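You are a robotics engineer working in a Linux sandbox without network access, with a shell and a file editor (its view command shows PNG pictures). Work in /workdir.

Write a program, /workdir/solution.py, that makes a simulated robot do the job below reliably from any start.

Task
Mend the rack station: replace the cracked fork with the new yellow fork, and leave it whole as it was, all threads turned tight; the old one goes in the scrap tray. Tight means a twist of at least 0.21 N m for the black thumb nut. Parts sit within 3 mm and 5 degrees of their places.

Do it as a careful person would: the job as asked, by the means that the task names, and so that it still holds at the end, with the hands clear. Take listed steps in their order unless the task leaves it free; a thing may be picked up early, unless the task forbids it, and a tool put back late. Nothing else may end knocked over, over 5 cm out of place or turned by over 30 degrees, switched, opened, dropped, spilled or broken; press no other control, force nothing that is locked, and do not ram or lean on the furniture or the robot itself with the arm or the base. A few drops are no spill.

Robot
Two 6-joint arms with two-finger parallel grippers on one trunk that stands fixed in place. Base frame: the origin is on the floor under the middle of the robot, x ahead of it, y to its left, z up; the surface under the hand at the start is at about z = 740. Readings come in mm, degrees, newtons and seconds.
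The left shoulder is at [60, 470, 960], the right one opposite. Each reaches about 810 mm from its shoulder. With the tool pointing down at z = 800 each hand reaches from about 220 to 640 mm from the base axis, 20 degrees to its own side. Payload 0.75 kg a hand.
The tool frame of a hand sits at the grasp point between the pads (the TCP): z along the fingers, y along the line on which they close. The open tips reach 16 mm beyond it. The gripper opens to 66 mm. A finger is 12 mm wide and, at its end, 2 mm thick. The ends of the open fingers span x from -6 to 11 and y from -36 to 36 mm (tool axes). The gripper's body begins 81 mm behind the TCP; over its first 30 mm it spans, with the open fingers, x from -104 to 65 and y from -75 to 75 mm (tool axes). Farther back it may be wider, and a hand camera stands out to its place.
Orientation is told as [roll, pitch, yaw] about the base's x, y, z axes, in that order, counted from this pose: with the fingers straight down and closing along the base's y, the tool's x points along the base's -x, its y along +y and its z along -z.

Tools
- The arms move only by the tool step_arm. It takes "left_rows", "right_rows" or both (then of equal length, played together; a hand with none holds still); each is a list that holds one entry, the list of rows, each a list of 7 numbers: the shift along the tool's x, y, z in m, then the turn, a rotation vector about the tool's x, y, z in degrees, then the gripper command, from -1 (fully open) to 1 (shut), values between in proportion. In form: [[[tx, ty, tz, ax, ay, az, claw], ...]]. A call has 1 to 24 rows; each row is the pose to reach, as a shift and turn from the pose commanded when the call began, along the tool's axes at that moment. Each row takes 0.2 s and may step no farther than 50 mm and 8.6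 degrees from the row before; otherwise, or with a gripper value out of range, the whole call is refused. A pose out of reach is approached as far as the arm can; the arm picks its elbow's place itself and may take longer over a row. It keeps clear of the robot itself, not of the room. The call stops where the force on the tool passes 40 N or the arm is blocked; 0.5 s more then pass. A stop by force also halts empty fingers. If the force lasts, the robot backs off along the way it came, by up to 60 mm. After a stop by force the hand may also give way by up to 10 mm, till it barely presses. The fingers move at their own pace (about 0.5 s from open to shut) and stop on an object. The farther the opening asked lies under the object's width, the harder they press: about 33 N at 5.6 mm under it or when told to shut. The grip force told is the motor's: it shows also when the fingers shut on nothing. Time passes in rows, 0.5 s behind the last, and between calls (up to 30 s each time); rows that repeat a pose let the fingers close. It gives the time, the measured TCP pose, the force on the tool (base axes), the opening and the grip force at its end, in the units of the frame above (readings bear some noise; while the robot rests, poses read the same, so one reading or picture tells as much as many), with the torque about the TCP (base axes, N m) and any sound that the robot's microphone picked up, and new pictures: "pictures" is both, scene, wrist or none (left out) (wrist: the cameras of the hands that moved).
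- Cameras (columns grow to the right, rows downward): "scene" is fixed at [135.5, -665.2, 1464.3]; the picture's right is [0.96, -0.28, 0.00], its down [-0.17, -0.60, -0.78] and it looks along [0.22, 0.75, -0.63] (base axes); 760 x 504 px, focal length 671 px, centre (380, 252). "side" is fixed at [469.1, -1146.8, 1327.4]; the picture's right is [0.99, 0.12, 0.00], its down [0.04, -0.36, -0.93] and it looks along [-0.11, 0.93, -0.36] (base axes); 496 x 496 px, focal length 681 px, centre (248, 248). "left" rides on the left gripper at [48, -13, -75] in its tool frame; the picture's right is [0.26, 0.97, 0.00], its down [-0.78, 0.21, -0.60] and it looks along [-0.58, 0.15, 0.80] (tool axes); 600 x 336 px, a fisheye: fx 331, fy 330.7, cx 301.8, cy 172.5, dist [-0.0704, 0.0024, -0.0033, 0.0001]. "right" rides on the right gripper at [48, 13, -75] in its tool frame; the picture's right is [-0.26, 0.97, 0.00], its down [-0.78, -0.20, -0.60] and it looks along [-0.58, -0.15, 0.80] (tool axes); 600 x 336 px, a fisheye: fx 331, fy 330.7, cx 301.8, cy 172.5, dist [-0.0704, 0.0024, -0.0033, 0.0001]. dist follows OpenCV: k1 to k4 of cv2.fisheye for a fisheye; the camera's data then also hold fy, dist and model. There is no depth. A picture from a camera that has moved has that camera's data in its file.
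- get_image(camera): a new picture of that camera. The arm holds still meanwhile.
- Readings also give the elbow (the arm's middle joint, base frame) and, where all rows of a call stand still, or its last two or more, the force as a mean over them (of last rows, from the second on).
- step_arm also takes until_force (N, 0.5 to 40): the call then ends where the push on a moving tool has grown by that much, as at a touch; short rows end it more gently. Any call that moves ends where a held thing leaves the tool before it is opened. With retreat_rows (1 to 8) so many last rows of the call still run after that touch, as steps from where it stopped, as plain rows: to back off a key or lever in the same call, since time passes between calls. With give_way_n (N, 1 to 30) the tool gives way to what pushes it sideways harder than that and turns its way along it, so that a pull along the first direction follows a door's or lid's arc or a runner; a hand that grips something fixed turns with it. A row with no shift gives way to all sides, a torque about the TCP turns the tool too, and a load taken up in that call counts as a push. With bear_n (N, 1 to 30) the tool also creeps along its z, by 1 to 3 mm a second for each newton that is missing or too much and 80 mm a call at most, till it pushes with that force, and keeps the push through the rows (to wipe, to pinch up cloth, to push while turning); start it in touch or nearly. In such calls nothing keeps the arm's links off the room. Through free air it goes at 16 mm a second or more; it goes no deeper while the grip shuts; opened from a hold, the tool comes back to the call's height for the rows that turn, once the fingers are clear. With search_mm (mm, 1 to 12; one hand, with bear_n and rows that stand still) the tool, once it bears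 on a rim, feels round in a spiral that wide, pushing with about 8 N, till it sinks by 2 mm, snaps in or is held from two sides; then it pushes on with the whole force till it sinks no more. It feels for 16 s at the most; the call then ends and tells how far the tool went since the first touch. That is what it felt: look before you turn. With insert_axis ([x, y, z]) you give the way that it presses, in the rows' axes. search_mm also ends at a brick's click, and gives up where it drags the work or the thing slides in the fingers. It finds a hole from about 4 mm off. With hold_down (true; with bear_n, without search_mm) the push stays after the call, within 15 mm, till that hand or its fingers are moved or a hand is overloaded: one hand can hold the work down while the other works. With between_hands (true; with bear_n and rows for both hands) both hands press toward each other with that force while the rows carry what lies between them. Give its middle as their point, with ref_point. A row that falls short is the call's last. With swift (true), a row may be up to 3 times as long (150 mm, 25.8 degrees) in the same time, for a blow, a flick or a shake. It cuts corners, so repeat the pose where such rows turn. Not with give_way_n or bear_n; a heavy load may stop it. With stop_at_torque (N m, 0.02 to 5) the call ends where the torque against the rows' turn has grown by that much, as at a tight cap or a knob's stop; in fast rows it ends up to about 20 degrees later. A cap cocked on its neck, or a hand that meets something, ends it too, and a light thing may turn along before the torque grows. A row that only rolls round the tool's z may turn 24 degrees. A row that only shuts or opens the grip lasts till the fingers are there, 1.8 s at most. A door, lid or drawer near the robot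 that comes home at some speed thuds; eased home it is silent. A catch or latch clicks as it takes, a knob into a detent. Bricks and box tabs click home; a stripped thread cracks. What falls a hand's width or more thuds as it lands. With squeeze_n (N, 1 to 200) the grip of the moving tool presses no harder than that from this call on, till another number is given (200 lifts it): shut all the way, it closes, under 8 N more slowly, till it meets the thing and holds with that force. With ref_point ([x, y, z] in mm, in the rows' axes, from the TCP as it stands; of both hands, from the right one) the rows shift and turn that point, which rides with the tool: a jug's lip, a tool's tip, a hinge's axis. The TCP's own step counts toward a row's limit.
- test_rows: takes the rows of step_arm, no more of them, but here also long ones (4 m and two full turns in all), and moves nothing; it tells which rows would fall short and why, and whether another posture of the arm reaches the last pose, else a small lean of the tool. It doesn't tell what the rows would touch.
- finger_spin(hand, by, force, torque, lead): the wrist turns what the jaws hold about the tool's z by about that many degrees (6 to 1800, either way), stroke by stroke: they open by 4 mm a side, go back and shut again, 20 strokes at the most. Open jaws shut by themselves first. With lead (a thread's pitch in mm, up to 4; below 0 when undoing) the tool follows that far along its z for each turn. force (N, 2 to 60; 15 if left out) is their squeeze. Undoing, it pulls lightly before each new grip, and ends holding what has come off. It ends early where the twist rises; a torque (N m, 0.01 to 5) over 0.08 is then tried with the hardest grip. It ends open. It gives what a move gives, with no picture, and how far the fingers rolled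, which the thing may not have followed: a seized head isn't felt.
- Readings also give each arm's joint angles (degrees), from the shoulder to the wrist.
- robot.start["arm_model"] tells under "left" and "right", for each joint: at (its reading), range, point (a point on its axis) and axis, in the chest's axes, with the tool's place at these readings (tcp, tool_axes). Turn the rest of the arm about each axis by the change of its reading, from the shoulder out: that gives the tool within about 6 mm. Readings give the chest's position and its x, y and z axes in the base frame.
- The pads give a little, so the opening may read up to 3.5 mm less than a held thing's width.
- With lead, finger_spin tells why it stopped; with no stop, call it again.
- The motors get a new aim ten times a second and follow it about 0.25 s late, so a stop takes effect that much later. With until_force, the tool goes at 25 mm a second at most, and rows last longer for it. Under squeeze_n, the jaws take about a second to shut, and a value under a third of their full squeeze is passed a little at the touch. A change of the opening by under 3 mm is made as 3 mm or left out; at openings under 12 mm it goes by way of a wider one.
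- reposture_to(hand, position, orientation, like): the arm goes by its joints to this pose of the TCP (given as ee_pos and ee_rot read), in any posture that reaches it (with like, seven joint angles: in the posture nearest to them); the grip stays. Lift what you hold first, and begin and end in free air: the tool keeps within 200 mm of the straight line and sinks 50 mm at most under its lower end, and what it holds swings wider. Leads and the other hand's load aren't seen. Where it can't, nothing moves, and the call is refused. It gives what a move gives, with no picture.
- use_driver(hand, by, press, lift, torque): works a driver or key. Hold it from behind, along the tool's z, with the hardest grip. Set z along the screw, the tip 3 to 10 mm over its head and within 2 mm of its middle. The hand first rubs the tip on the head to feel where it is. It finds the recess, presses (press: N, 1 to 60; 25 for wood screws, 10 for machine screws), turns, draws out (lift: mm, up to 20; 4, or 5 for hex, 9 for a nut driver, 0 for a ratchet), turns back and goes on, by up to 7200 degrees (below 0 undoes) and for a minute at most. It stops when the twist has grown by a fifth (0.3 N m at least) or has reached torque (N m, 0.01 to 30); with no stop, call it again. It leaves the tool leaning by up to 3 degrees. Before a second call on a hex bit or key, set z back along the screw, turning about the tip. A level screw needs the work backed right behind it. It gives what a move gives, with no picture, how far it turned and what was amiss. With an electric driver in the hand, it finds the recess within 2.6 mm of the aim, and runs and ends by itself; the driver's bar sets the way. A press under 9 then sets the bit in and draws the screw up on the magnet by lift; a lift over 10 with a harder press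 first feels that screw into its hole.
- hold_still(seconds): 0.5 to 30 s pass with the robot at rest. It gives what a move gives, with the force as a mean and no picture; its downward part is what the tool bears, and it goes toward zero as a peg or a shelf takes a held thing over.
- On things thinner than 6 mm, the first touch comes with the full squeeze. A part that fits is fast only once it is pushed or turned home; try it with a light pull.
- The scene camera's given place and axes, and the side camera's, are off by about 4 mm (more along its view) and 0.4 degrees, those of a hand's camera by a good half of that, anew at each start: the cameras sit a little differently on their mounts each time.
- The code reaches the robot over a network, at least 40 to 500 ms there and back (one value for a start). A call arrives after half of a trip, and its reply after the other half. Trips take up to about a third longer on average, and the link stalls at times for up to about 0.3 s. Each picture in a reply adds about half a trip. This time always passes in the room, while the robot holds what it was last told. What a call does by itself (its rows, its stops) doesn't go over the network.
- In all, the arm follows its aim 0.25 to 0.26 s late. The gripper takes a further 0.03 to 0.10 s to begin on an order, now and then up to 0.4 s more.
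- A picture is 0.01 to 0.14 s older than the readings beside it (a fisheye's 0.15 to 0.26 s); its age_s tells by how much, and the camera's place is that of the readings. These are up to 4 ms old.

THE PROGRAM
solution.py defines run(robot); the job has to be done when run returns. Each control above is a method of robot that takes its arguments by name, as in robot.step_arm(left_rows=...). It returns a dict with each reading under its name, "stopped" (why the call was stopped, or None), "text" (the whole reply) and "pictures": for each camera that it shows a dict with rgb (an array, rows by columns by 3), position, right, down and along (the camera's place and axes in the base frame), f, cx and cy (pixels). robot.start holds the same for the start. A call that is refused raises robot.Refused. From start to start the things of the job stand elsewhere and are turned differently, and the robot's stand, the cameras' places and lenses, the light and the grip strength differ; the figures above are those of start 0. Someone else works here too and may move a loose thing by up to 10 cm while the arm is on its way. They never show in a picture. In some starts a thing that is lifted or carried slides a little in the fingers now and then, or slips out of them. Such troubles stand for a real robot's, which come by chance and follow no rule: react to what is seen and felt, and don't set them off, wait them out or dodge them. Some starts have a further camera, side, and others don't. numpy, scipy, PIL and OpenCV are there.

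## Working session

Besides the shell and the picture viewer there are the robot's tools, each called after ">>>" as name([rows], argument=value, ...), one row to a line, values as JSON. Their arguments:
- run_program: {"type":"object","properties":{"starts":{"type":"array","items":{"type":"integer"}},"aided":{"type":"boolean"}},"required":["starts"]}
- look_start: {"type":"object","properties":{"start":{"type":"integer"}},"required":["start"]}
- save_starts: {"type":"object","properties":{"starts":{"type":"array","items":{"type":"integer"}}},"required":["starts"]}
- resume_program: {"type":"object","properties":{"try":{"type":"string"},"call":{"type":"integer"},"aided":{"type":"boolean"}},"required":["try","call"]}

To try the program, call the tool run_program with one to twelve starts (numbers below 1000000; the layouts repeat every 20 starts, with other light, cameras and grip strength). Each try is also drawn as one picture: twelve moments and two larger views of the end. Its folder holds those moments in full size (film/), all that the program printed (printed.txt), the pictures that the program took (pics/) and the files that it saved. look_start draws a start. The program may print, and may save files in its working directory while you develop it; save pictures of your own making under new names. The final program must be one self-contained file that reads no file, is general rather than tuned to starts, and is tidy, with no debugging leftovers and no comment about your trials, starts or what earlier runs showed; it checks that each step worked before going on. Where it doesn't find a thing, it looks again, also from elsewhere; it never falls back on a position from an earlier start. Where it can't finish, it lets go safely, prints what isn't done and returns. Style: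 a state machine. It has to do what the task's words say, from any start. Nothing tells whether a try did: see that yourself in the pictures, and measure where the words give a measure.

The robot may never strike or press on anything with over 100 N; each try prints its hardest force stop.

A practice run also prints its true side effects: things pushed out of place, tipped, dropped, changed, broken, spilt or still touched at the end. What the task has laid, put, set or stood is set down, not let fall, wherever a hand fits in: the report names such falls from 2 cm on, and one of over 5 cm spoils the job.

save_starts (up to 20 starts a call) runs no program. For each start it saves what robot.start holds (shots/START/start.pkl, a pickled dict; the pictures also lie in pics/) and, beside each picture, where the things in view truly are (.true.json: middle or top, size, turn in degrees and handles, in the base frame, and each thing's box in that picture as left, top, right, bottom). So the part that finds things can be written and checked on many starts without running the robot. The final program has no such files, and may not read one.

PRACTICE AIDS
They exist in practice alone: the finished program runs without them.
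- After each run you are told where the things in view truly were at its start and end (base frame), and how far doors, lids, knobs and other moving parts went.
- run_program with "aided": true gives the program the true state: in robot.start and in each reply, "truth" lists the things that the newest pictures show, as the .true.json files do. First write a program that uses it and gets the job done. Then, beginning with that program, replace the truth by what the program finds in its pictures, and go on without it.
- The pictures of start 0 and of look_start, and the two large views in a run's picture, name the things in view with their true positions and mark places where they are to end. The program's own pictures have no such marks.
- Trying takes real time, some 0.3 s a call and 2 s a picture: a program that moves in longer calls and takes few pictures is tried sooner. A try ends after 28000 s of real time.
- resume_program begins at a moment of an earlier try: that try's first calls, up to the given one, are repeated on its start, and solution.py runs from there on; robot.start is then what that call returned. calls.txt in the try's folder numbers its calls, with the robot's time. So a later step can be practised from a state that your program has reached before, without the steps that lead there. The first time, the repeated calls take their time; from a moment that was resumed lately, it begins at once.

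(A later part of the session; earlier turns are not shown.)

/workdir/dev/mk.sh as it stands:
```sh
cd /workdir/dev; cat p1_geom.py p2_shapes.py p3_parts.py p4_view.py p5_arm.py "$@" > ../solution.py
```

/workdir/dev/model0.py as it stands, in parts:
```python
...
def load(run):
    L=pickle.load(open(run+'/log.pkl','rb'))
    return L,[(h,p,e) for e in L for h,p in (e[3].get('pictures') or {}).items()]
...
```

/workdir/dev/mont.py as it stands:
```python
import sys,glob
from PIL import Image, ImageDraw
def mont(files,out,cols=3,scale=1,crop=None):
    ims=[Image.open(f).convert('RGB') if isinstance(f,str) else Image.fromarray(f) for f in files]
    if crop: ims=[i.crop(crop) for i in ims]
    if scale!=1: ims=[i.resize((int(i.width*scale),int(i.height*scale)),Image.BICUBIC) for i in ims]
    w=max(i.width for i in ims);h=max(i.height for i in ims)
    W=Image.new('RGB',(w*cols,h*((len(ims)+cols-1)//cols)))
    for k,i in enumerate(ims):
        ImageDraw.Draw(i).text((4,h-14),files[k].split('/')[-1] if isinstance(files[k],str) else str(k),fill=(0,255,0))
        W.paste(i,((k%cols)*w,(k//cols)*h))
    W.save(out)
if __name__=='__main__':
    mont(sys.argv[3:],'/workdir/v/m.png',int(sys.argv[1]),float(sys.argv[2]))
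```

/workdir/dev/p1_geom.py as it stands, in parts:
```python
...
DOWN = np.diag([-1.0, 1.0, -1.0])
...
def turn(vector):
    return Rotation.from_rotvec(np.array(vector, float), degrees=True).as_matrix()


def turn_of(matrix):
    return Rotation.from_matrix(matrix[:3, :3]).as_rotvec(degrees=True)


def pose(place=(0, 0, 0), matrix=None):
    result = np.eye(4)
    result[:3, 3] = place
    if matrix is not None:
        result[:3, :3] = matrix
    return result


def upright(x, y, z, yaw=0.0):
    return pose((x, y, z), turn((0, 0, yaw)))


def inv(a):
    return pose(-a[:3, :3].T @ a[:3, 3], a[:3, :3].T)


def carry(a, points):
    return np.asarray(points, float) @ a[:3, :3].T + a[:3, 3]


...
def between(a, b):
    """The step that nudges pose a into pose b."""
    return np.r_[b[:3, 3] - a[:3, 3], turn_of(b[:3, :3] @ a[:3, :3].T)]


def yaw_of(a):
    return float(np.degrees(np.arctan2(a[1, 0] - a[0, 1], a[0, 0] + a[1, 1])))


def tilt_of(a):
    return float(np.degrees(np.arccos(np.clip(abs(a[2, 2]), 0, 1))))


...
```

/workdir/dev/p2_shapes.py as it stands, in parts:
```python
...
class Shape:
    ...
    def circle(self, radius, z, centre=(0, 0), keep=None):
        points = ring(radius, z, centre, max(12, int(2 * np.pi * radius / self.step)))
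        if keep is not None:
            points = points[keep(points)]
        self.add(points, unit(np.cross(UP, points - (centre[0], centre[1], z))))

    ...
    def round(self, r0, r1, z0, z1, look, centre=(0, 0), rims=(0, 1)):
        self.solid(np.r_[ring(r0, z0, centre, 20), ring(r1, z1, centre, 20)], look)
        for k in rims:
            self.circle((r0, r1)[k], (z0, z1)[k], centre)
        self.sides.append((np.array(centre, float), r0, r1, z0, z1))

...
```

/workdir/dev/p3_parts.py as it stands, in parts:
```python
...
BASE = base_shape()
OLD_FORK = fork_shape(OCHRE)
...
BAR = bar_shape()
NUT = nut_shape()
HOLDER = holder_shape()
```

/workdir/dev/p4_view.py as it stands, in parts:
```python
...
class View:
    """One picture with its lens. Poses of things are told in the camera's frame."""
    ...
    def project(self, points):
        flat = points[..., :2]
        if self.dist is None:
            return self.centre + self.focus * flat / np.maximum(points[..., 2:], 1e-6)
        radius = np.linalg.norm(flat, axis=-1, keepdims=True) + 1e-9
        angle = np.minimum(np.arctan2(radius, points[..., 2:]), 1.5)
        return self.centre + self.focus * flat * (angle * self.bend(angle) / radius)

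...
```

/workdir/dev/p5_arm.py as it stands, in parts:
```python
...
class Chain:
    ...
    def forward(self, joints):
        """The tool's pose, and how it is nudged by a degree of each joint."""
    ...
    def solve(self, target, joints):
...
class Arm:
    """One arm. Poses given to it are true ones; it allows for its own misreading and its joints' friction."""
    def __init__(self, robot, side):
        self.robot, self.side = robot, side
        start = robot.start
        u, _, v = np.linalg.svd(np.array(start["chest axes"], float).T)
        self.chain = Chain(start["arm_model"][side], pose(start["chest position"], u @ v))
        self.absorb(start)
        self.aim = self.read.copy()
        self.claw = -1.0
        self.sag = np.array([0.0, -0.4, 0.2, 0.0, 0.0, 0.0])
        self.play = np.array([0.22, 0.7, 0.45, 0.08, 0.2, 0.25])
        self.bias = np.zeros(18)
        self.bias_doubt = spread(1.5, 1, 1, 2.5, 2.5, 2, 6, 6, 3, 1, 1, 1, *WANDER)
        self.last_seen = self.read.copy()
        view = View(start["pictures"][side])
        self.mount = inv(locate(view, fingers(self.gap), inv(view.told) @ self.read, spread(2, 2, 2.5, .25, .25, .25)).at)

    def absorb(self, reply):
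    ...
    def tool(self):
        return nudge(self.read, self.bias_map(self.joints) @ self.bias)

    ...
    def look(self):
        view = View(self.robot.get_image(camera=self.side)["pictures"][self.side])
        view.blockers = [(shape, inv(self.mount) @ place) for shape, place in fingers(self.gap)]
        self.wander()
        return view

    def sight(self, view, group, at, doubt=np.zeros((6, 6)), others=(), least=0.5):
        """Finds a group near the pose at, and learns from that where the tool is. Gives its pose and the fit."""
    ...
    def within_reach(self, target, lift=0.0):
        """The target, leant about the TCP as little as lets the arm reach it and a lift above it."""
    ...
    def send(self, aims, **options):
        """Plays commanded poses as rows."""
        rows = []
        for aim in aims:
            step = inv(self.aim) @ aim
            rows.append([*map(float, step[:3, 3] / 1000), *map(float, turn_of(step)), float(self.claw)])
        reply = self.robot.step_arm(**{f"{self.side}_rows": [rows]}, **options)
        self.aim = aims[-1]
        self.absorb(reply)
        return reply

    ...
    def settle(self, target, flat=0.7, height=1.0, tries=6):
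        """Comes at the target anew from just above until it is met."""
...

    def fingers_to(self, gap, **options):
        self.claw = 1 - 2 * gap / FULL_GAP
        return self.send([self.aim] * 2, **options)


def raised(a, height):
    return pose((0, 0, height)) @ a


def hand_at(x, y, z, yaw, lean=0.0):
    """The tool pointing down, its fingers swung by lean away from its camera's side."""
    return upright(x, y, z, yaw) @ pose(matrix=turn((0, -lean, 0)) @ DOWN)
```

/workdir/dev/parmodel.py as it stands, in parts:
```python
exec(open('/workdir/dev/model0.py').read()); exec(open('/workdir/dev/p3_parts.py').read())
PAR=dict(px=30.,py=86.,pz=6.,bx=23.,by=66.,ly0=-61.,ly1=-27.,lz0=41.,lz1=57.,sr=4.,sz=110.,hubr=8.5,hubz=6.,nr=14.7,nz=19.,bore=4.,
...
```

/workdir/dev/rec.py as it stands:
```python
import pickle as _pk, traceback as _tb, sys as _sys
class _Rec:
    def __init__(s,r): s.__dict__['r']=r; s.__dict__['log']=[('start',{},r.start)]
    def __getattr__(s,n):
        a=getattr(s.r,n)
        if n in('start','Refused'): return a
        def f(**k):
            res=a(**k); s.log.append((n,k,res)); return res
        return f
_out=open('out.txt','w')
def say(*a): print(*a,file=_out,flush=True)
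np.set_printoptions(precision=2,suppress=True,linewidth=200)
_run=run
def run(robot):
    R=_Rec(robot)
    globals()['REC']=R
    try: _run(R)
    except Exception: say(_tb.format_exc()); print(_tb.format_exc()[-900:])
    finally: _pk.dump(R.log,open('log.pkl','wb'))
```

```bash
cd /workdir
cat > dev/base.py <<'EOF'
exec(open('/workdir/dev/model0.py').read()); exec(open('/workdir/dev/p3_parts.py').read()); exec(open('/workdir/dev/p5_arm.py').read())
def log(run):
    import glob
    return pickle.load(open(sorted(glob.glob('/workdir/runs/%s*/log.pkl'%run))[0],'rb'))
class Fake:
    def __init__(s,start): s.start=start
def replay(L,side):
    """yields index, arm (absorbed), commanded joints"""
    a=Arm(Fake(L[0][2]),side)
    for i,(n,k,r) in enumerate(L):
        if n=='step_arm' and side+'_rows' in k:
            row=np.array(k[side+'_rows'][0][-1]); a.aim=a.aim@pose(row[:3]*1000,turn(row[3:6])); a.absorb(r)
            yield i,a,a.chain.solve(a.aim,a.joints),r
EOF
cat > dev/t.py <<'EOF'
exec(open('/workdir/dev/base.py').read())
for run in ('007','008'):
    L=log(run); X=[];Y=[]
    for i,a,c,r in replay(L,'right'):
        J=a.chain.forward(a.joints)[1].copy(); J[:3]/=1000*np.radians(1)
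        F=np.array(r.get('right_mean force',a.force))
        X.append(c-a.joints); Y.append(-J.T@np.r_[F,a.torque])
    X=np.array(X);Y=np.array(Y)
    for j in range(6):
        p=np.polyfit(X[:,j],Y[:,j],1); print(run,j,p,'res %.3f'%np.std(Y[:,j]-np.polyval(p,X[:,j])),X[:,j].min().round(2),X[:,j].max().round(2))
ims=[]
for j in range(6):
    im=np.full((300,400,3),255,np.uint8)
    for x,y in zip(X[:,j],Y[:,j]): cv2.circle(im,(int(200+x*60),int(150-y*140/np.abs(Y[:,j]).max())),3,(200,0,0),-1)
    cv2.line(im,(200,0),(200,300),(0,0,0)); cv2.line(im,(0,150),(400,150),(0,0,0)); cv2.putText(im,'%d max %.2f'%(j,np.abs(Y[:,j]).max()),(5,15),0,.5,(0,0,0)); ims.append(im)
mont(ims,'v/m.png',3)
EOF
python3 dev/t.py
```

```text
007 0 [ 0.57 -0.03] res 0.200 -0.21 0.44
007 1 [0.44 0.26] res 0.239 -0.74 0.62
007 2 [0.3  0.06] res 0.297 -0.07 1.21
007 3 [0.13 0.05] res 0.098 -0.27 0.25
007 4 [0.31 0.07] res 0.169 -0.72 0.16
007 5 [0.05 0.01] res 0.021 -0.16 0.77
008 0 [ 0.49 -0.03] res 0.260 -0.52 0.55
008 1 [1.18 0.61] res 1.191 -2.73 0.46
008 2 [ 0.7  -0.41] res 0.851 -0.34 2.24
008 3 [ 0.27 -0.02] res 0.109 -0.1 0.69
008 4 [-0.1   0.12] res 0.693 -1.45 0.05
008 5 [0.03 0.01] res 0.029 -0.8 0.47
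```

View /workdir/v/m.png

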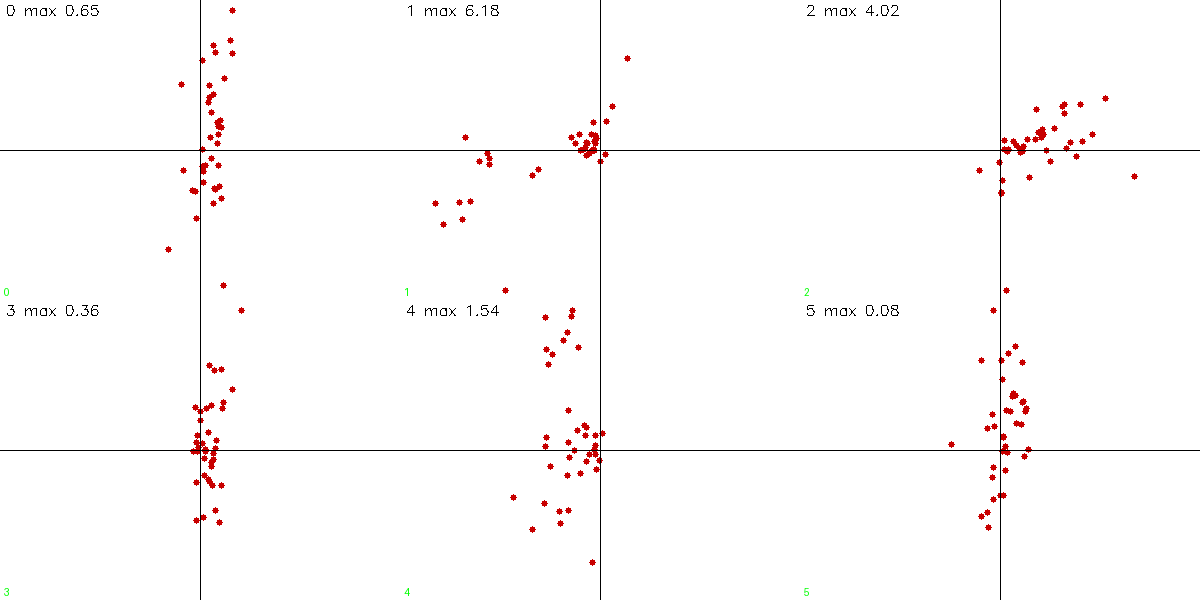

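```bash
cd /workdir && python3 - <<'EOF'
s=open('dev/p5_arm.py').read()
s=s.replace('''    def fingers_to(self''','''    def roll(self, angle, pace=23.0, **options):
        """Turns the wrist alone; above zero is clockwise from above."""
        count = int(abs(angle) / pace) + 1
        aims = [self.aim @ pose(matrix=turn((0, 0, angle * (k + 1) / count))) for k in range(count)]
        reply = self.send(aims, **options)
        if reply["stopped"]:
            self.aim = self.read.copy()
        return reply

    def fingers_to(self''')
open('dev/p5_arm.py','w').write(s)
EOF
cat > dev/xh.py <<'EOF'

class X:
    def __init__(s,robot):
        s.robot=robot
        s.tr={t['name']:t for t in robot.start['truth']}
        c=s.tr['clamp bar']['centre']; s.S=upright(c[0],c[1],740)
        s.seats=dict(fork=(OLD_FORK,pose((0,0,70))),bar=(BAR,pose((0,0,84))),left=(NUT,pose((0,48,96))),right=(NUT,pose((0,-48,96))),holder=(HOLDER,pose((-60,0,28))))
        s.R=Arm(robot,'right'); s.L=Arm(robot,'left'); s.a=s.R
    def st(s,tag,rep=None):
        arm=s.a; t=inv(s.S)@arm.tool
        say(len(REC.log)-1,tag,t[:3,3].round(1),'yaw %.1f tilt %.1f'%(yaw_of(t@pose(matrix=DOWN)),tilt_of(t)),'F',arm.force,'Tz %.2f'%arm.torque[2],'gap',arm.gap,'a-r',between(arm.read,arm.aim)[:3].round(1),(rep['stopped'] or '') if rep else '', rep.get('sound','') if rep else '')
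    def go(s,T,quiet=False,**k):
        r=s.a.go(T,**k)
        if not quiet or r['stopped']: s.st('go',r)
    def see(s,quiet=True):
        arm=s.a; v=arm.look(); t0=arm.tool
        at,f=arm.sight(v,[(BASE,pose())]+list(s.seats.values()),s.S,least=.4)
        if not quiet or f.score<.55: say(len(REC.log)-1,'see %.2f n%d'%(f.score,f.count),between(t0,arm.tool))
        return v
    def truth(s,w): say('   ',[(t['centre'],t['foot_top_z'],t['yaw'],t['tilt']) for t in REC.log[-1][2]['truth'] if w in t['name']])
    def away(s,arm):
        g=1 if arm.side=='left' else -1
        arm.go(arm.within_reach(raised(arm.tool,max(0,960-arm.tool[2,3])))); arm.go(hand_at(260,250*g,1050,-30*g),pace=40)
    def reach(s,G,up=70):
        s.go(s.a.within_reach(raised(G,up)),1); s.see(); s.go(s.a.within_reach(raised(G,25)),1); s.see(); s.go(G,1,pace=10); s.see(); s.a.settle(G); s.st('settled')
    def put(s,P,gap=66):
        s.go(s.a.within_reach(raised(P,60)),1); s.go(raised(P,8),1); s.a.settle(raised(P,8))
        for z in (4,1,-2,-4): s.go(raised(P,z),pace=3,free=False)
        s.a.fingers_to(gap); s.go(s.a.within_reach(raised(P,85)),1); s.a.fingers_to(66)
    def holder_out(s):
        a=s.a; G=a.within_reach(s.S@hand_at(-60,0,104,60))
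        s.go(a.within_reach(raised(G,110)),1); s.see(); s.reach(G,75)
        a.fingers_to(0)
        for x in (-8,-16,-24,-32,-42,-55): s.go(pose((x,0,1.5))@G,1,pace=4,free=False)
        del s.seats['holder']
        P=pose((-55,-60,-28))@G
        s.go(raised(P,15),1); a.settle(raised(P,8))
        for z in (4,1,-2,-5): s.go(raised(P,z),1,pace=3,free=False)
        a.fingers_to(66); s.go(raised(P,85),1); s.see(); s.truth('holder')
EOF
cat > dev/x1.py <<'EOF'

def run(robot):
    x=X(robot); x.away(x.L); x.holder_out(); a=x.a; S=x.S
    for a,g in ((x.R,-1),(x.L,1)):
        x.a=a
        G=a.within_reach(S@hand_at(0,48*g,120,-50*g),25)
        x.reach(G); x.see(); del x.seats[a.side]
        a.fingers_to(42)
        for k in range(16):
            a.roll(150-a.joints[5]); x.st('back')
            T=raised(G,k*1.1); T=T@pose(matrix=turn((0,0,turn_of(inv(T)@a.tool)[2])))
            a.settle(T,1.2,1.5,3)
            a.fingers_to(0); x.st('shut')
            if k==0:
                for i in range(8): r=a.roll(-1.5); x.st('undo',r)
            r=a.roll(-150-a.joints[5]); x.st('rolled',r)
            if k>=3:
                z0=a.tool[2,3]; T=a.tool; x.go(raised(T,5),free=False)
                if a.tool[2,3]>z0+3: break
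                x.go(T,free=False)
            a.fingers_to(42); x.see(); x.truth('nut')
        x.see(); x.truth('nut')
        a.go(raised(a.tool,15)); a.roll(-a.joints[5]); x.see(); x.truth('nut')
        x.put(S@hand_at(-65,120*g+(0 if g<0 else 70),24,-50*g),45); x.see(); x.truth('nut')
        if g<0: x.away(a)
    for yaw,p in ((0,(-40,20,170)),(-60,(-20,40,150)),(-20,(-30,-30,150))):
        x.go(a.within_reach(S@hand_at(*p,yaw))); x.see(False)
EOF
sh dev/mk.sh xh.py x1.py rec.py
```

```text
(no output)
```

>>> run_program(starts=[0], aided=true)

```text
start 0: the program ran to its end; ended at 477 s after 245 calls; force stops 8, the hardest at 56 N; side effects: none; picture: runs/009_start0/film.png
truly, at the start (base frame, mm): yellow fork middle [335.0, 98.0, 747.0], turned 46.0 degrees; clamp bar middle [455.0, -10.0, 830.0], turned -90.0 degrees; empty tool holder middle [395.0, -10.0, 831.0], turned -90.0 degrees; black thumb nut middle [455.0, 38.0, 845.0], turned -90.0 degrees; black thumb nut middle [455.0, -58.0, 845.0], turned -90.0 degrees; cracked fork middle [425.0, -10.0, 817.0], turned -90.0 degrees; fork scrap top [440.0, -210.0, 744.0], turned -90.0 degrees; scrap tray middle [440.0, -210.0, 752.0], turned -90.0 degrees; flange disc middle [355.0, -380.0, 744.0], turned -90.0 degrees; long sanding strip middle [460.0, -380.0, 763.0], turned 0.0 degrees; rack station leaflet middle [637.0, -10.0, 873.0], turned -90.0 degrees; long sanding strip middle [460.0, -418.0, 763.0], turned 0.0 degrees
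truly, at the end (base frame, mm): yellow fork middle [335.0, 98.0, 747.0], turned 46.0 degrees; clamp bar middle [455.0, -10.0, 830.0], turned -90.0 degrees; empty tool holder middle [283.0, -164.0, 763.0], turned -35.0 degrees; black thumb nut middle [455.0, 38.0, 846.0], turned -29.0 degrees; black thumb nut middle [394.0, -120.0, 749.0], turned -4.0 degrees; cracked fork middle [425.0, -10.0, 817.0], turned -90.0 degrees; fork scrap top [440.0, -210.0, 744.0], turned -90.0 degrees; rack station leaflet middle [637.0, -10.0, 873.0], turned -90.0 degrees; scrap tray middle [440.0, -210.0, 752.0], turned -90.0 degrees; flange disc middle [355.0, -380.0, 744.0], turned -90.0 degrees; long sanding strip middle [460.0, -380.0, 763.0], turned 0.0 degrees; flange disc middle [355.0, -470.0, 744.0], turned -90.0 degrees; long sanding strip middle [460.0, -418.0, 763.0], turned 0.0 degrees; long sanding strip middle [460.0, -456.0, 763.0], turned 0.0 degrees; long strip rack middle [460.0, -475.0, 747.0], turned -90.0 degrees; long sanding strip middle [460.0, -494.0, 763.0], turned 0.0 degrees
```

```bash
cd /workdir && sed 's/  */ /g; s/\.0,/,/g; s/\.0\]/]/g' runs/009_start0/out.txt | grep -v ' back ' | cut -c1-170 | head -125
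```

```text
10 settled [-60.1 -0.5 104.5] yaw 59.9 tilt 0.2 F [-0.8 -0.8 0.3] Tz 0.00 gap 66.0 a-r [-1.7 -0.9 -4.1] 
 [([341, -70, 802], [740, 865], -90, 0)]
40 settled [ -1.1 -46.9 119.2] yaw 50.0 tilt 0.2 F [1.7 2.1 0.9] Tz 0.02 gap 66.0 a-r [-2.9 0.1 -2.6] 
47 shut [ 0.2 -49.1 119.1] yaw -98.2 tilt 0.2 F [1.6 1.7 3. ] Tz 0.07 gap 28.6 a-r [-3.6 1.4 -1.3] 
48 undo [ 0.4 -48.7 118.9] yaw -98.1 tilt 0.1 F [4. 2.8 6.2] Tz -0.36 gap 28.6 a-r [-3.8 1. -1.2] 
49 undo [ 0.3 -48.8 119. ] yaw -96.8 tilt 0.3 F [-3.4 -3.9 -0.9] Tz -0.39 gap 28.6 a-r [-3.7 1.1 -1.2] 
50 undo [ 0.5 -48.8 119. ] yaw -95.0 tilt 0.3 F [-0.3 -0.5 2.7] Tz -0.41 gap 28.6 a-r [-3.9 1.1 -1.2] 
51 undo [ 0.5 -48.7 118.8] yaw -93.9 tilt 0.2 F [3.2 2.9 6.9] Tz -0.42 gap 28.6 a-r [-3.9 1. -1.1] 
52 undo [ 0.5 -48.8 118.9] yaw -92.3 tilt 0.2 F [-0.8 -0.3 1.6] Tz -0.42 gap 28.6 a-r [-3.9 1.1 -1.2] 
53 undo [ 0.5 -48.8 118.9] yaw -90.7 tilt 0.2 F [-0.7 -0.6 2.2] Tz -0.38 gap 28.8 a-r [-3.9 1.1 -1.2] 
54 undo [ 0.5 -48.8 118.9] yaw -88.9 tilt 0.3 F [ 0.4 -0.6 0.8] Tz -0.39 gap 28.8 a-r [-3.9 1.1 -1.2] 
55 undo [ 0.7 -48.8 118.9] yaw -87.5 tilt 0.3 F [2.2 1.9 5.5] Tz -0.38 gap 28.8 a-r [-4.1 1.1 -1.2] 
56 rolled [ -0.8 -48.1 119.8] yaw -158.2 tilt 0.3 F [ 0.8 -0.2 5. ] Tz -0.08 gap 28.6 a-r [-2.6 0.4 -2. ] 
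58 see 0.51 n602 [-0.38 -0.63 0.29 0.08 0.02 -0.12]
 [([455, 38, 845], [836, 855], -90, 0), ([455, -58, 846], [837, 856], -150, 0)]
61 shut [ -0.1 -48. 122.5] yaw -98.3 tilt 0.2 F [-3. -2.4 1.2] Tz 0.00 gap 28.6 a-r [-3.1 1. -3.2] 
62 rolled [ 0.3 -48.1 123.1] yaw -159.7 tilt 0.1 F [0.8 0. 6. ] Tz -0.07 gap 28.5 a-r [-3.5 1.1 -3.8] 
 [([455, 38, 845], [836, 855], -90, 0), ([455, -58, 848], [838, 857], 150, 0)]
68 shut [ 0.2 -47.8 121.6] yaw -98.3 tilt 0.3 F [-1.1 -2.8 0.1] Tz -0.01 gap 28.6 a-r [-2.7 1.8 -1.3] 
69 rolled [ 0.9 -48.3 122.4] yaw -159.6 tilt 0.2 F [-2. -2.1 1.7] Tz -0.06 gap 28.5 a-r [-3.4 2.3 -2.1] 
 [([455, 38, 845], [836, 855], -90, 0), ([455, -58, 849], [839, 858], 90, 0)]
74 shut [ 0. -47.7 124.5] yaw -98.3 tilt 0.3 F [-0.6 -1.9 2.8] Tz 0.04 gap 28.6 a-r [-2.3 1.4 -2.6] 
75 rolled [ 0.8 -48. 125.5] yaw -160.0 tilt 0.1 F [-2.2 -2.6 5. ] Tz -0.05 gap 28.6 a-r [-3.1 1.7 -3.6] 
76 go [ 0.7 -48.1 125.7] yaw -159.7 tilt 0.6 F [ 1.1 0.7 -11.8] Tz -0.06 gap 28.5 a-r [ 2.2 3.2 21.5] 
77 go [ 0.8 -47.9 125.6] yaw -159.8 tilt 0.6 F [ 1. -0.1 -3. ] Tz 0.09 gap 28.5 a-r [ 0.8 1.5 11.8] 
 [([455, 38, 845], [836, 855], -90, 0), ([455, -58, 850], [840, 859], 29, 0)]
84 shut [ 0.3 -46.7 122.9] yaw -99.1 tilt 0.1 F [3.2 2.3 1.3] Tz 0.04 gap 28.5 a-r [-2.7 0.2 0.2] 
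85 rolled [ 1.4 -47.7 123.7] yaw -160.0 tilt 0.2 F [ 1. -0.1 1.7] Tz -0.06 gap 28.3 a-r [-3.9 1.2 -0.6] 
86 go [ 1.1 -48. 124. ] yaw -159.7 tilt 0.4 F [ -0.4 -2.2 -19.1] Tz 0.02 gap 28.3 a-r [ 2.6 2.2 23.2] 
87 go [ 1.4 -47.8 123.9] yaw -160.0 tilt 0.3 F [ 4. 4.7 -1.9] Tz 0.04 gap 28.3 a-r [ 1.1 0.4 13.1] 
 [([455, 38, 845], [836, 855], -90, 0), ([455, -58, 851], [841, 860], -31, 0)]
94 shut [ -0.1 -48.7 124.9] yaw -98.5 tilt 0.5 F [-2.9 -4.5 -0.4] Tz -0.01 gap 28.8 a-r [-2.8 1.5 -0.2] 
95 rolled [ -0.5 -48.3 125.5] yaw -159.6 tilt 0.3 F [ 0.2 -0.7 6. ] Tz -0.07 gap 28.8 a-r [-2.4 1.1 -0.8] 
96 go [ -0.9 -48.7 125.8] yaw -159.5 tilt 0.6 F [ -3.1 -3.8 -17. ] Tz 0.03 gap 28.8 a-r [ 3. 2.8 23.4] 
97 go [ -0.6 -48.4 125.6] yaw -159.5 tilt 0.5 F [3. 2.5 0.5] Tz -0.03 gap 28.8 a-r [0.9 0.6 9.1] 
99 see 0.52 n610 [ 0.14 -0.01 0.17 0.01 -0.01 0.02]
 [([455, 38, 845], [836, 855], -90, 0), ([455, -58, 852], [842, 861], -92, 0)]
104 shut [ 0.1 -47.2 127.4] yaw -98.9 tilt 0.3 F [-1.5 -1.6 1.2] Tz 0.02 gap 28.6 a-r [-2.4 0.7 -0.9] 
105 rolled [ 1.3 -48. 128.1] yaw -159.9 tilt 0.2 F [2.7 2.4 6.5] Tz -0.06 gap 28.6 a-r [-3.7 1.5 -1.6] 
106 go [ 1. -48.2 128.6] yaw -159.8 tilt 0.3 F [ 3. 2.8 -13.8] Tz -0.02 gap 28.5 a-r [ 1.8 2.9 22.7] 
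107 go [ 1.2 -48.1 128.5] yaw -159.9 tilt 0.2 F [ 3.1 3.9 -2. ] Tz 0.06 gap 28.5 a-r [ 0.4 1.3 13. ] 
 [([455, 38, 845], [836, 855], -90, 0), ([455, -58, 853], [843, 862], -151, 0)]
114 shut [ -0.3 -50.1 124.1] yaw -99.0 tilt 0.6 F [-1.3 -2.3 0.3] Tz 0.03 gap 28.8 a-r [-2.6 2.6 1. ] 
115 rolled [ -2.2 -48.7 124.4] yaw -159.5 tilt 0.6 F [-2.8 -3.9 0.4] Tz 0.00 gap 28.8 a-r [-0.7 1.2 0.7] 
116 go [ -1.8 -48.8 129.1] yaw -159.3 tilt 0.7 F [ 0.2 0.8 -2.6] Tz 0.06 gap 28.8 a-r [ 2.3 3.1 18.7] 
117 see 0.49 n535 [-0.06 0.03 -0. 0.03 -0.03 0.01]
 [([455, 38, 845], [836, 855], -90, 0), ([455, -58, 858], [848, 867], 148, 1)]
 [([455, 38, 845], [836, 855], -90, 0), ([453, -58, 878], [868, 888], -1, 1)]
129 go [ -58.7 -109.6 50.2] yaw 49.0 tilt 3.0 F [-0.5 1. -0.3] Tz 0.03 gap 28.8 a-r [0. 0. 0.] stopped in row 4 (right hand): the force on the tool passed its limit at 56
130 go [ -58.6 -109. 49.8] yaw 48.9 tilt 3.4 F [0.4 1.1 0.1] Tz -0.02 gap 28.8 a-r [0. 0. 0.] stopped in row 4 (right hand): the force on the tool passed its limit at 54 
131 go [ -58.9 -109. 49.7] yaw 48.8 tilt 3.3 F [ 0.5 1.1 -0.4] Tz -0.02 gap 28.8 a-r [0. 0. 0.] stopped in row 4 (right hand): the force on the tool passed its limit at 5
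132 go [ -58.8 -108.2 49.5] yaw 48.7 tilt 3.7 F [ 0.6 0.4 -0.4] Tz -0.01 gap 28.8 a-r [0. 0. 0.] stopped in row 4 (right hand): the force on the tool passed its limit at 
 [([455, 38, 845], [836, 855], -90, 0), ([394, -120, 749], [740, 759], -4, 0)]
150 settled [ 2.3 46.7 126.3] yaw -50.0 tilt 0.9 F [ 0.8 -1.2 0.6] Tz -0.02 gap 66.0 a-r [-3.2 -0.5 -3.3] 
155 shut [ 0.7 47.5 120.9] yaw 160.6 tilt 0.3 F [ 3.7 -2.8 6.7] Tz 0.09 gap 28.3 a-r [-3. -0.5 -1.7] 
156 undo [ 0.7 47.5 120.9] yaw 161.5 tilt 0.2 F [2.7 0.3 6.4] Tz -0.14 gap 28.3 a-r [-3. -0.5 -1.7] 
157 undo [ 0.7 47.5 120.9] yaw 162.7 tilt 0.3 F [ 3.9 -2.3 6.6] Tz -0.26 gap 28.3 a-r [-3. -0.5 -1.7] 
158 undo [ 0.9 47.4 120.9] yaw 164.3 tilt 0.3 F [ 4.4 -2.2 6.3] Tz -0.30 gap 28.3 a-r [-3.2 -0.4 -1.7] 
159 undo [ 0.7 47.4 120.8] yaw 165.8 tilt 0.2 F [ 2.2 -0.9 6.3] Tz -0.36 gap 28.3 a-r [-3. -0.4 -1.6] 
160 undo [ 0.5 47.5 120.9] yaw 167.2 tilt 0.2 F [0.8 0.9 1.3] Tz -0.35 gap 28.2 a-r [-2.8 -0.5 -1.7] 
161 undo [ 0.6 47.5 120.8] yaw 168.7 tilt 0.3 F [ 4.4 -2.6 6.7] Tz -0.35 gap 28.2 a-r [-2.9 -0.5 -1.6] 
162 undo [ 0.5 47.5 120.9] yaw 170.2 tilt 0.2 F [-2.8 5.5 -0.1] Tz -0.33 gap 28.2 a-r [-2.8 -0.5 -1.7] 
163 undo [ 0.6 47.5 120.8] yaw 171.6 tilt 0.2 F [ 4.2 -2.6 7. ] Tz -0.37 gap 28.2 a-r [-2.9 -0.5 -1.6] 
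164 rolled [ 0.6 47.5 120.8] yaw -177.0 tilt 0.2 F [ 3.5 -0.7 7.5] Tz -0.23 gap 28.3 a-r [-2.9 -0.5 -1.6] 
166 see 0.53 n772 [-0.18 0.34 -0.63 -0.16 0.8 0.26]
 [([455, 38, 845], [836, 855], -74, 0), ([394, -120, 749], [740, 759], -4, 0)]
171 shut [ -0.3 47.9 116.5] yaw 135.3 tilt 0.1 F [-0.2 1.6 -1. ] Tz -0.06 gap 28.9 a-r [1.2 1. 6.8] 
172 rolled [ -0.4 47.9 116.5] yaw 135.3 tilt 0.1 F [-2.5 4.2 -0.7] Tz 0.01 gap 28.9 a-r [1.3 1. 6.8] 
174 see 0.48 n393 [ 0.16 0.72 -0.02 0.26 0.11 0.08]
 [([455, 38, 845], [836, 855], -74, 0), ([394, -120, 749], [740, 759], -4, 0)]
179 shut [ 1.3 47.1 128.1] yaw 135.1 tilt 0.5 F [1. 1.2 3. ] Tz 0.03 gap 28.9 a-r [2.2 4. 0.5] 
180 rolled [ 1.2 47.2 128.1] yaw 135.1 tilt 0.5 F [-3.5 4. 2.5] Tz 0.00 gap 28.9 a-r [2.3 3.9 0.5] 
182 see 0.51 n405 [-0.05 -0.12 0.02 0.05 0.07 0.05]
 [([455, 38, 845], [836, 855], -74, 0), ([394, -120, 749], [740, 759], -4, 0)]
187 shut [ 0.8 47.4 125.3] yaw 135.3 tilt 0.2 F [-3.7 3.9 0.8] Tz -0.01 gap 28.9 a-r [4. 8.3 0.7] 
188 rolled [ 0.9 47.4 125.3] yaw 135.3 tilt 0.2 F [1.9 0.5 0.1] Tz 0.00 gap 28.9 a-r [3.9 8.3 0.7] 
189 go [ 0.9 47.9 125.9] yaw 160.1 tilt 0.7 F [ 1.9 -2.4 -12.1] Tz -0.09 gap 28.9 a-r [ 9.3 8.2 19.1] 
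190 go [ 0.9 47.9 125.8] yaw 160.4 tilt 1.0 F [ 0.6 -1.5 -7.1] Tz 0.05 gap 28.9 a-r [10.1 10.2 7.5] 
192 see 0.49 n646 [ 0.04 -0.46 -0.26 -0.09 0.24 -0.04]
 [([455, 38, 846], [836, 855], -49, 0), ([394, -120, 749], [740, 759], -4, 0)]
195 shut [ -0.5 48.3 125.8] yaw 135.1 tilt 0.6 F [ 2.9 -3.1 0.1] Tz 0.04 gap 28.9 a-r [ 5.5 9.1 -0.7] 
196 rolled [ -0.6 48.3 125.9] yaw 135.1 tilt 0.6 F [ 0.3 0.5 -0.2] Tz 0.09 gap 28.9 a-r [ 5.6 9.1 -0.8] 
197 go [ -1.3 48.3 126.1] yaw 158.9 tilt 1.5 F [ 2.4 -4.6 -15.9] Tz -0.07 gap 28.9 a-r [10.1 8.3 20. ] 
198 go [ -1.6 48.4 128.5] yaw 159.7 tilt 1.7 F [ 1.1 -2.1 -2.6] Tz 0.05 gap 28.6 a-r [11.6 9.8 4.6] 
200 see 0.49 n651 [-0.09 0.19 -0.01 0.05 0.04 0.02]
 [([455, 38, 846], [836, 855], -29, 0), ([394, -120, 749], [740, 759], -4, 0)]
205 shut [ 0.6 47.5 131.5] yaw 135.1 tilt 0.9 F [-0.3 -2.3 0.2] Tz 0.01 gap 0.0 a-r [ 3.5 10. -16.7] 
206 rolled [ 0.6 47.5 131.4] yaw 135.1 tilt 0.9 F [ 1.1 -0.7 0.7] Tz -0.01 gap 0.0 a-r [ 3.5 10. -16.6] 
207 go [ 1.8 50.4 139.6] yaw 160.0 tilt 1.4 F [-0.3 2.3 -1.8] Tz -0.08 gap 0.0 a-r [ 6.5 6.2 -4.7] 
208 see 0.55 n615 [ 0.32 -0.09 -0.13 -0.02 -0.02 0.03]
 [([455, 38, 846], [836, 855], -29, 0), ([394, -120, 749], [740, 759], -4, 0)]
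211 see 0.50 n448 [-0.03 0.28 0.05 0.13 0.01 -0.02]
 [([455, 38, 846], [836, 855], -29, 0), ([394, -120, 749], [740, 759], -4, 0)]
225 go [-178.2 133.4 73.2] yaw 0.9 tilt 8.4 F [ 0.6 -1.6 -1.9] Tz 0.04 gap 0.0 a-r [131.2 106.9 -28. ] 
228 go [-175.1 135.6 74.5] yaw 0.7 tilt 8.8 F [-0.6 -0.6 -1.1] Tz -0.01 gap 0.0 a-r [132.5 101.9 -28.5] 
231 go [-173.7 134.7 71.2] yaw 1.1 tilt 8.9 F [ 1. -2.5 -1.5] Tz 0.05 gap 0.0 a-r [131.4 102.9 -28. ] 
234 go [-173.9 135.6 70. ] yaw 1.1 tilt 8.8 F [ 1. -1.2 -1.2] Tz 0.07 gap 0.0 a-r [131.7 102.1 -28.6] 
238 see 0.53 n274 [-0.35 1.49 -0.37 0.17 0.01 0.28]
 [([455, 38, 846], [836, 855], -29, 0), ([394, -120, 749], [740, 759], -4, 0)]
239 go [ -5.5 23.9 213.8] yaw 42.8 tilt 8.6 F [-1. 1.1 0.1] Tz 0.01 gap 65.8 a-r [ 25. 31.8 -19.3] 
240 see 0.53 n331 [-0.3 0.22 -0.11 0.11 -0.2 0.04]
242 go [-19.5 43.3 176. ] yaw -17.6 tilt 6.8 F [-2.4 3. -0.6] Tz 0.04 gap 65.8 a-r [ 36.6 31.5 -21. ] 
243 see 0.53 n529 [ 0.16 -0.55 -0.1 0.12 -0.26 0.12]
244 go [ 20.5 1.9 177.8] yaw 22.7 tilt 14.9 F [-2.2 1.5 0.1] Tz 0.05 gap 65.8 a-r [ -1.3 -0.7 -18.3] 
245 see 0.48 n293 [-0.68 0.59 -0.24 0.1 -0.08 -0.07]
```

View /workdir/runs/009_start0/film.png

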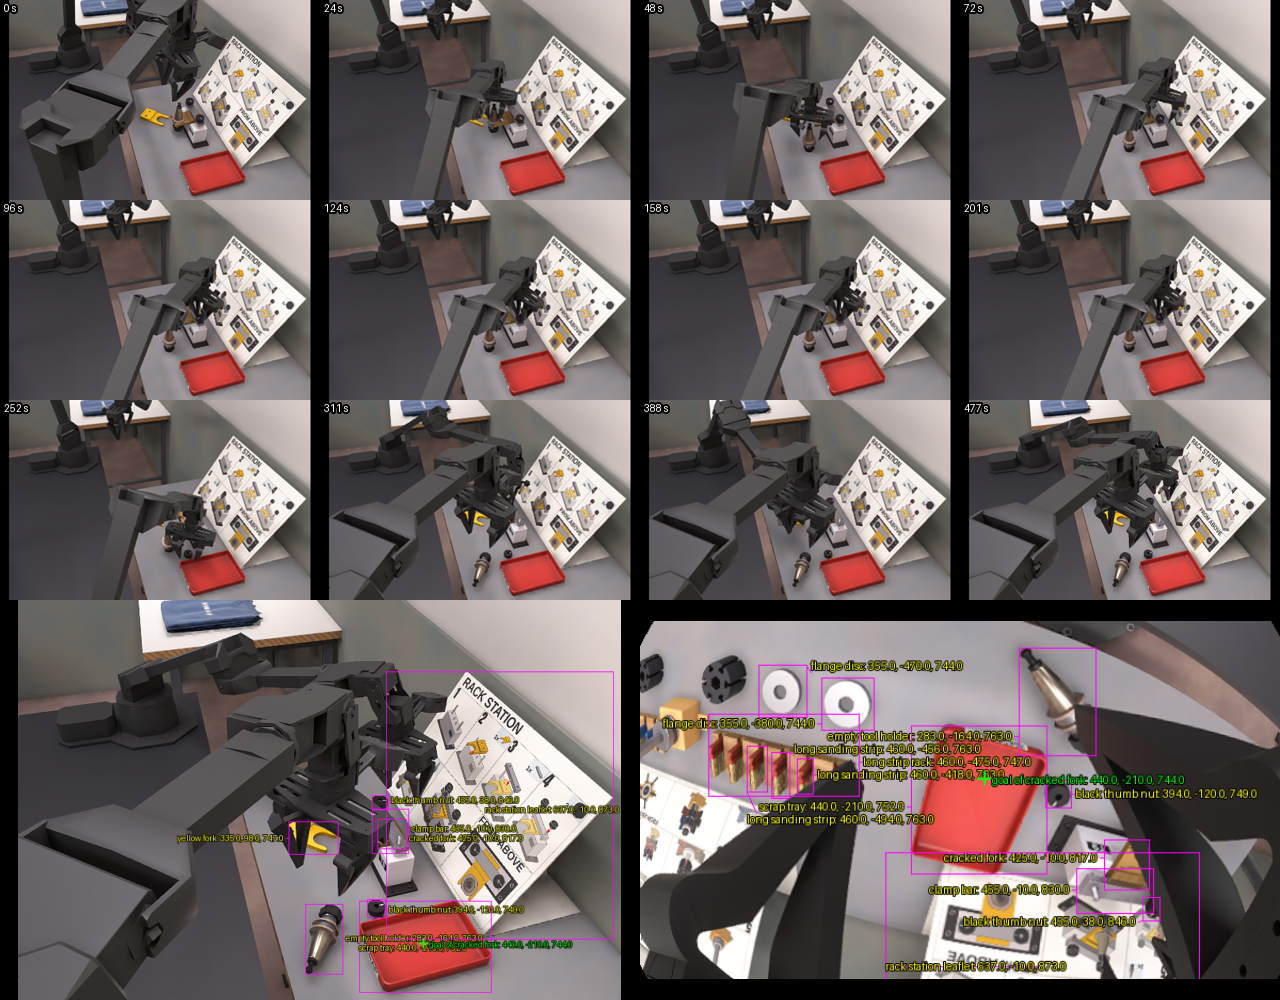

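```bash
cd /workdir && python3 -c "
import pickle
L=pickle.load(open('runs/009_start0/log.pkl','rb'))
for i in (129,150,151,152,153,154,163,164,165,167,168,172,225): 
    r=L[i][2]
    print(i,L[i][0],len(L[i][1].get('left_rows',[[]])[0]),r.get('time_s'),r.get('left_joint angles'),[l for l in r['text'].split('\n') if not l.startswith(('left_','right_','chest','time'))])
print(L[150][2]['right_joint angles'],L[150][2]['right_elbow'],L[150][2]['right_ee_pos'])
print(L[0][2]['arm_model']['left']['range'])
"
```

```text
129 step_arm 0 244.2 [47.3, -13.1, 0.0, 105.6, 0.3, 86.6, 17.1] ["right joints allow a turn about the tool's z of: [170.0, -170.0]", 'stops so far: 5, the hardest at 56 N', 'stopped in row 4 (right hand): the force on the tool passed its limit at 56 N (the readings are from after the stop); the commanded pose is now the measured one']
150 step_arm 7 282.5 [47.4, 57.3, 0.0, 33.6, 1.0, 88.2, -0.6] ["left joints allow a turn about the tool's z of: [170.0, -170.0]", 'stops so far: 8, the hardest at 56 N']
151 get_image 0 None None ['taken']
152 step_arm 2 284.4 [47.4, 57.9, 0.0, 33.2, 1.0, 88.9, -0.6] ["left joints allow a turn about the tool's z of: [170.0, -170.0]", 'stops so far: 8, the hardest at 56 N']
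153 step_arm 7 286.9 [47.5, 58.0, 0.0, 33.2, 0.9, 88.6, -150.3] ["left joints allow a turn about the tool's z of: [20.0, -320.0]", 'stops so far: 8, the hardest at 56 N']
154 step_arm 7 289.1 [47.5, 57.8, 0.0, 33.7, 0.8, 88.3, -149.8] ["left joints allow a turn about the tool's z of: [20.0, -320.0]", 'stops so far: 8, the hardest at 56 N']
163 step_arm 1 299.2 [47.5, 57.8, 0.0, 33.6, 0.8, 88.4, -138.9] ["left joints allow a turn about the tool's z of: [30.0, -310.0]", 'stops so far: 8, the hardest at 56 N']
164 step_arm 1 300.5 [47.5, 57.7, 0.0, 33.9, 0.8, 88.2, -127.5] ["left joints allow a turn about the tool's z of: [40.0, -300.0]", 'stops so far: 8, the hardest at 56 N']
165 step_arm 2 301.9 [47.5, 58.1, 0.0, 33.3, 0.8, 89.1, -126.8] ["left joints allow a turn about the tool's z of: [40.0, -300.0]", 'stops so far: 8, the hardest at 56 N']
167 step_arm 13 304.0 [47.7, 58.1, 0.0, 33.2, 0.8, 88.9, -174.9] ['left hand out of reach, approached as far as the arm can: row 3 (row 3: joint 6 at its end (1 is at the shoulder); short by 2.0 mm and 15.0 degrees)', "left joints allow a turn about the tool's z of: [0.0, -350.0]", 'stops so far: 8, the hardest at 56 N']
168 step_arm 23 305.0 [48.0, 58.1, 0.0, 33.2, 0.5, 88.8, -175.0] ['left hand out of reach, approached as far as the arm can: row 1 (row 1: joint 6 at its end (1 is at the shoulder); short by 1.0 mm and 8.0 degrees)', "left joints allow a turn about the tool's z of: [0.0, -350.0]", 'stops so far: 8, the hardest at 56 N']
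172 step_arm 2 311.8 [47.7, 57.1, 0.0, 35.7, 0.2, 86.8, -175.2] ['left hand out of reach, approached as far as the arm can: row 1 (row 1: joint 6 at its end (1 is at the shoulder); short by 1.0 mm and 12.0 degrees)', "left joints allow a turn about the tool's z of: [0.0, -350.0]", 'stops so far: 8, the hardest at 56 N']
225 step_arm 21 414.8 [62.2, 23.8, 0.0, 107.6, -11.0, 46.8, 72.7] ["left joints allow a turn about the tool's z of: [240.0, -100.0]", 'stops so far: 8, the hardest at 56 N']
[50.6, -9.1, 0.0, 107.1, -4.9, 84.9, 23.3] [67.1, -461.0, 1265.9] [262.6, -250.0, 1025.1]
[[-175.0, 175.0], [-104.0, 70.0], [0.0, 0.0], [2.0, 178.0], [-175.0, 175.0], [-105.0, 126.0], [-175.0, 175.0]]
```

```bash
cd /workdir
cat > dev/t.py <<'EOF'
exec(open('/workdir/dev/base.py').read())
import json
ims=[]
for n in (0,2,5,6,7,8,12,14):
    d=pickle.load(open(f'shots/{n}/start.pkl','rb')); tr=json.load(open(f'shots/{n}/pics/000_scene.true.json'))['things']
    c=[t for t in tr if t['name']=='clamp bar'][0]['centre']
    X,Y=np.meshgrid(np.arange(250,-350,-2.),np.arange(450,-500,-2.),indexing='ij'); P=np.dstack([X+c[0],Y+c[1],X*0+740])
    cam='side' if 'side' in d['pictures'] and n%2 else 'scene'
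    v=View(d['pictures'][cam]); u=v.project(carry(inv(v.told),P)); im=cv2.remap(v.rgb,u.astype(np.float32),None,cv2.INTER_LINEAR).astype(np.uint8)
    for x in range(-300,300,100): cv2.line(im,(0,(250-x)//2),(475,(250-x)//2),(0,255,0) if x else (0,0,255))
    for y in range(-400,500,100): cv2.line(im,((450-y)//2,0),((450-y)//2,300),(0,255,0) if y else (0,0,255))
    cv2.putText(im,f'{n} {cam} {c[:2]}',(3,15),0,.5,(255,255,0)); ims.append(im)
mont(ims,'v/m.png',3)
EOF
python3 dev/t.py
```

```text
(no output)
```

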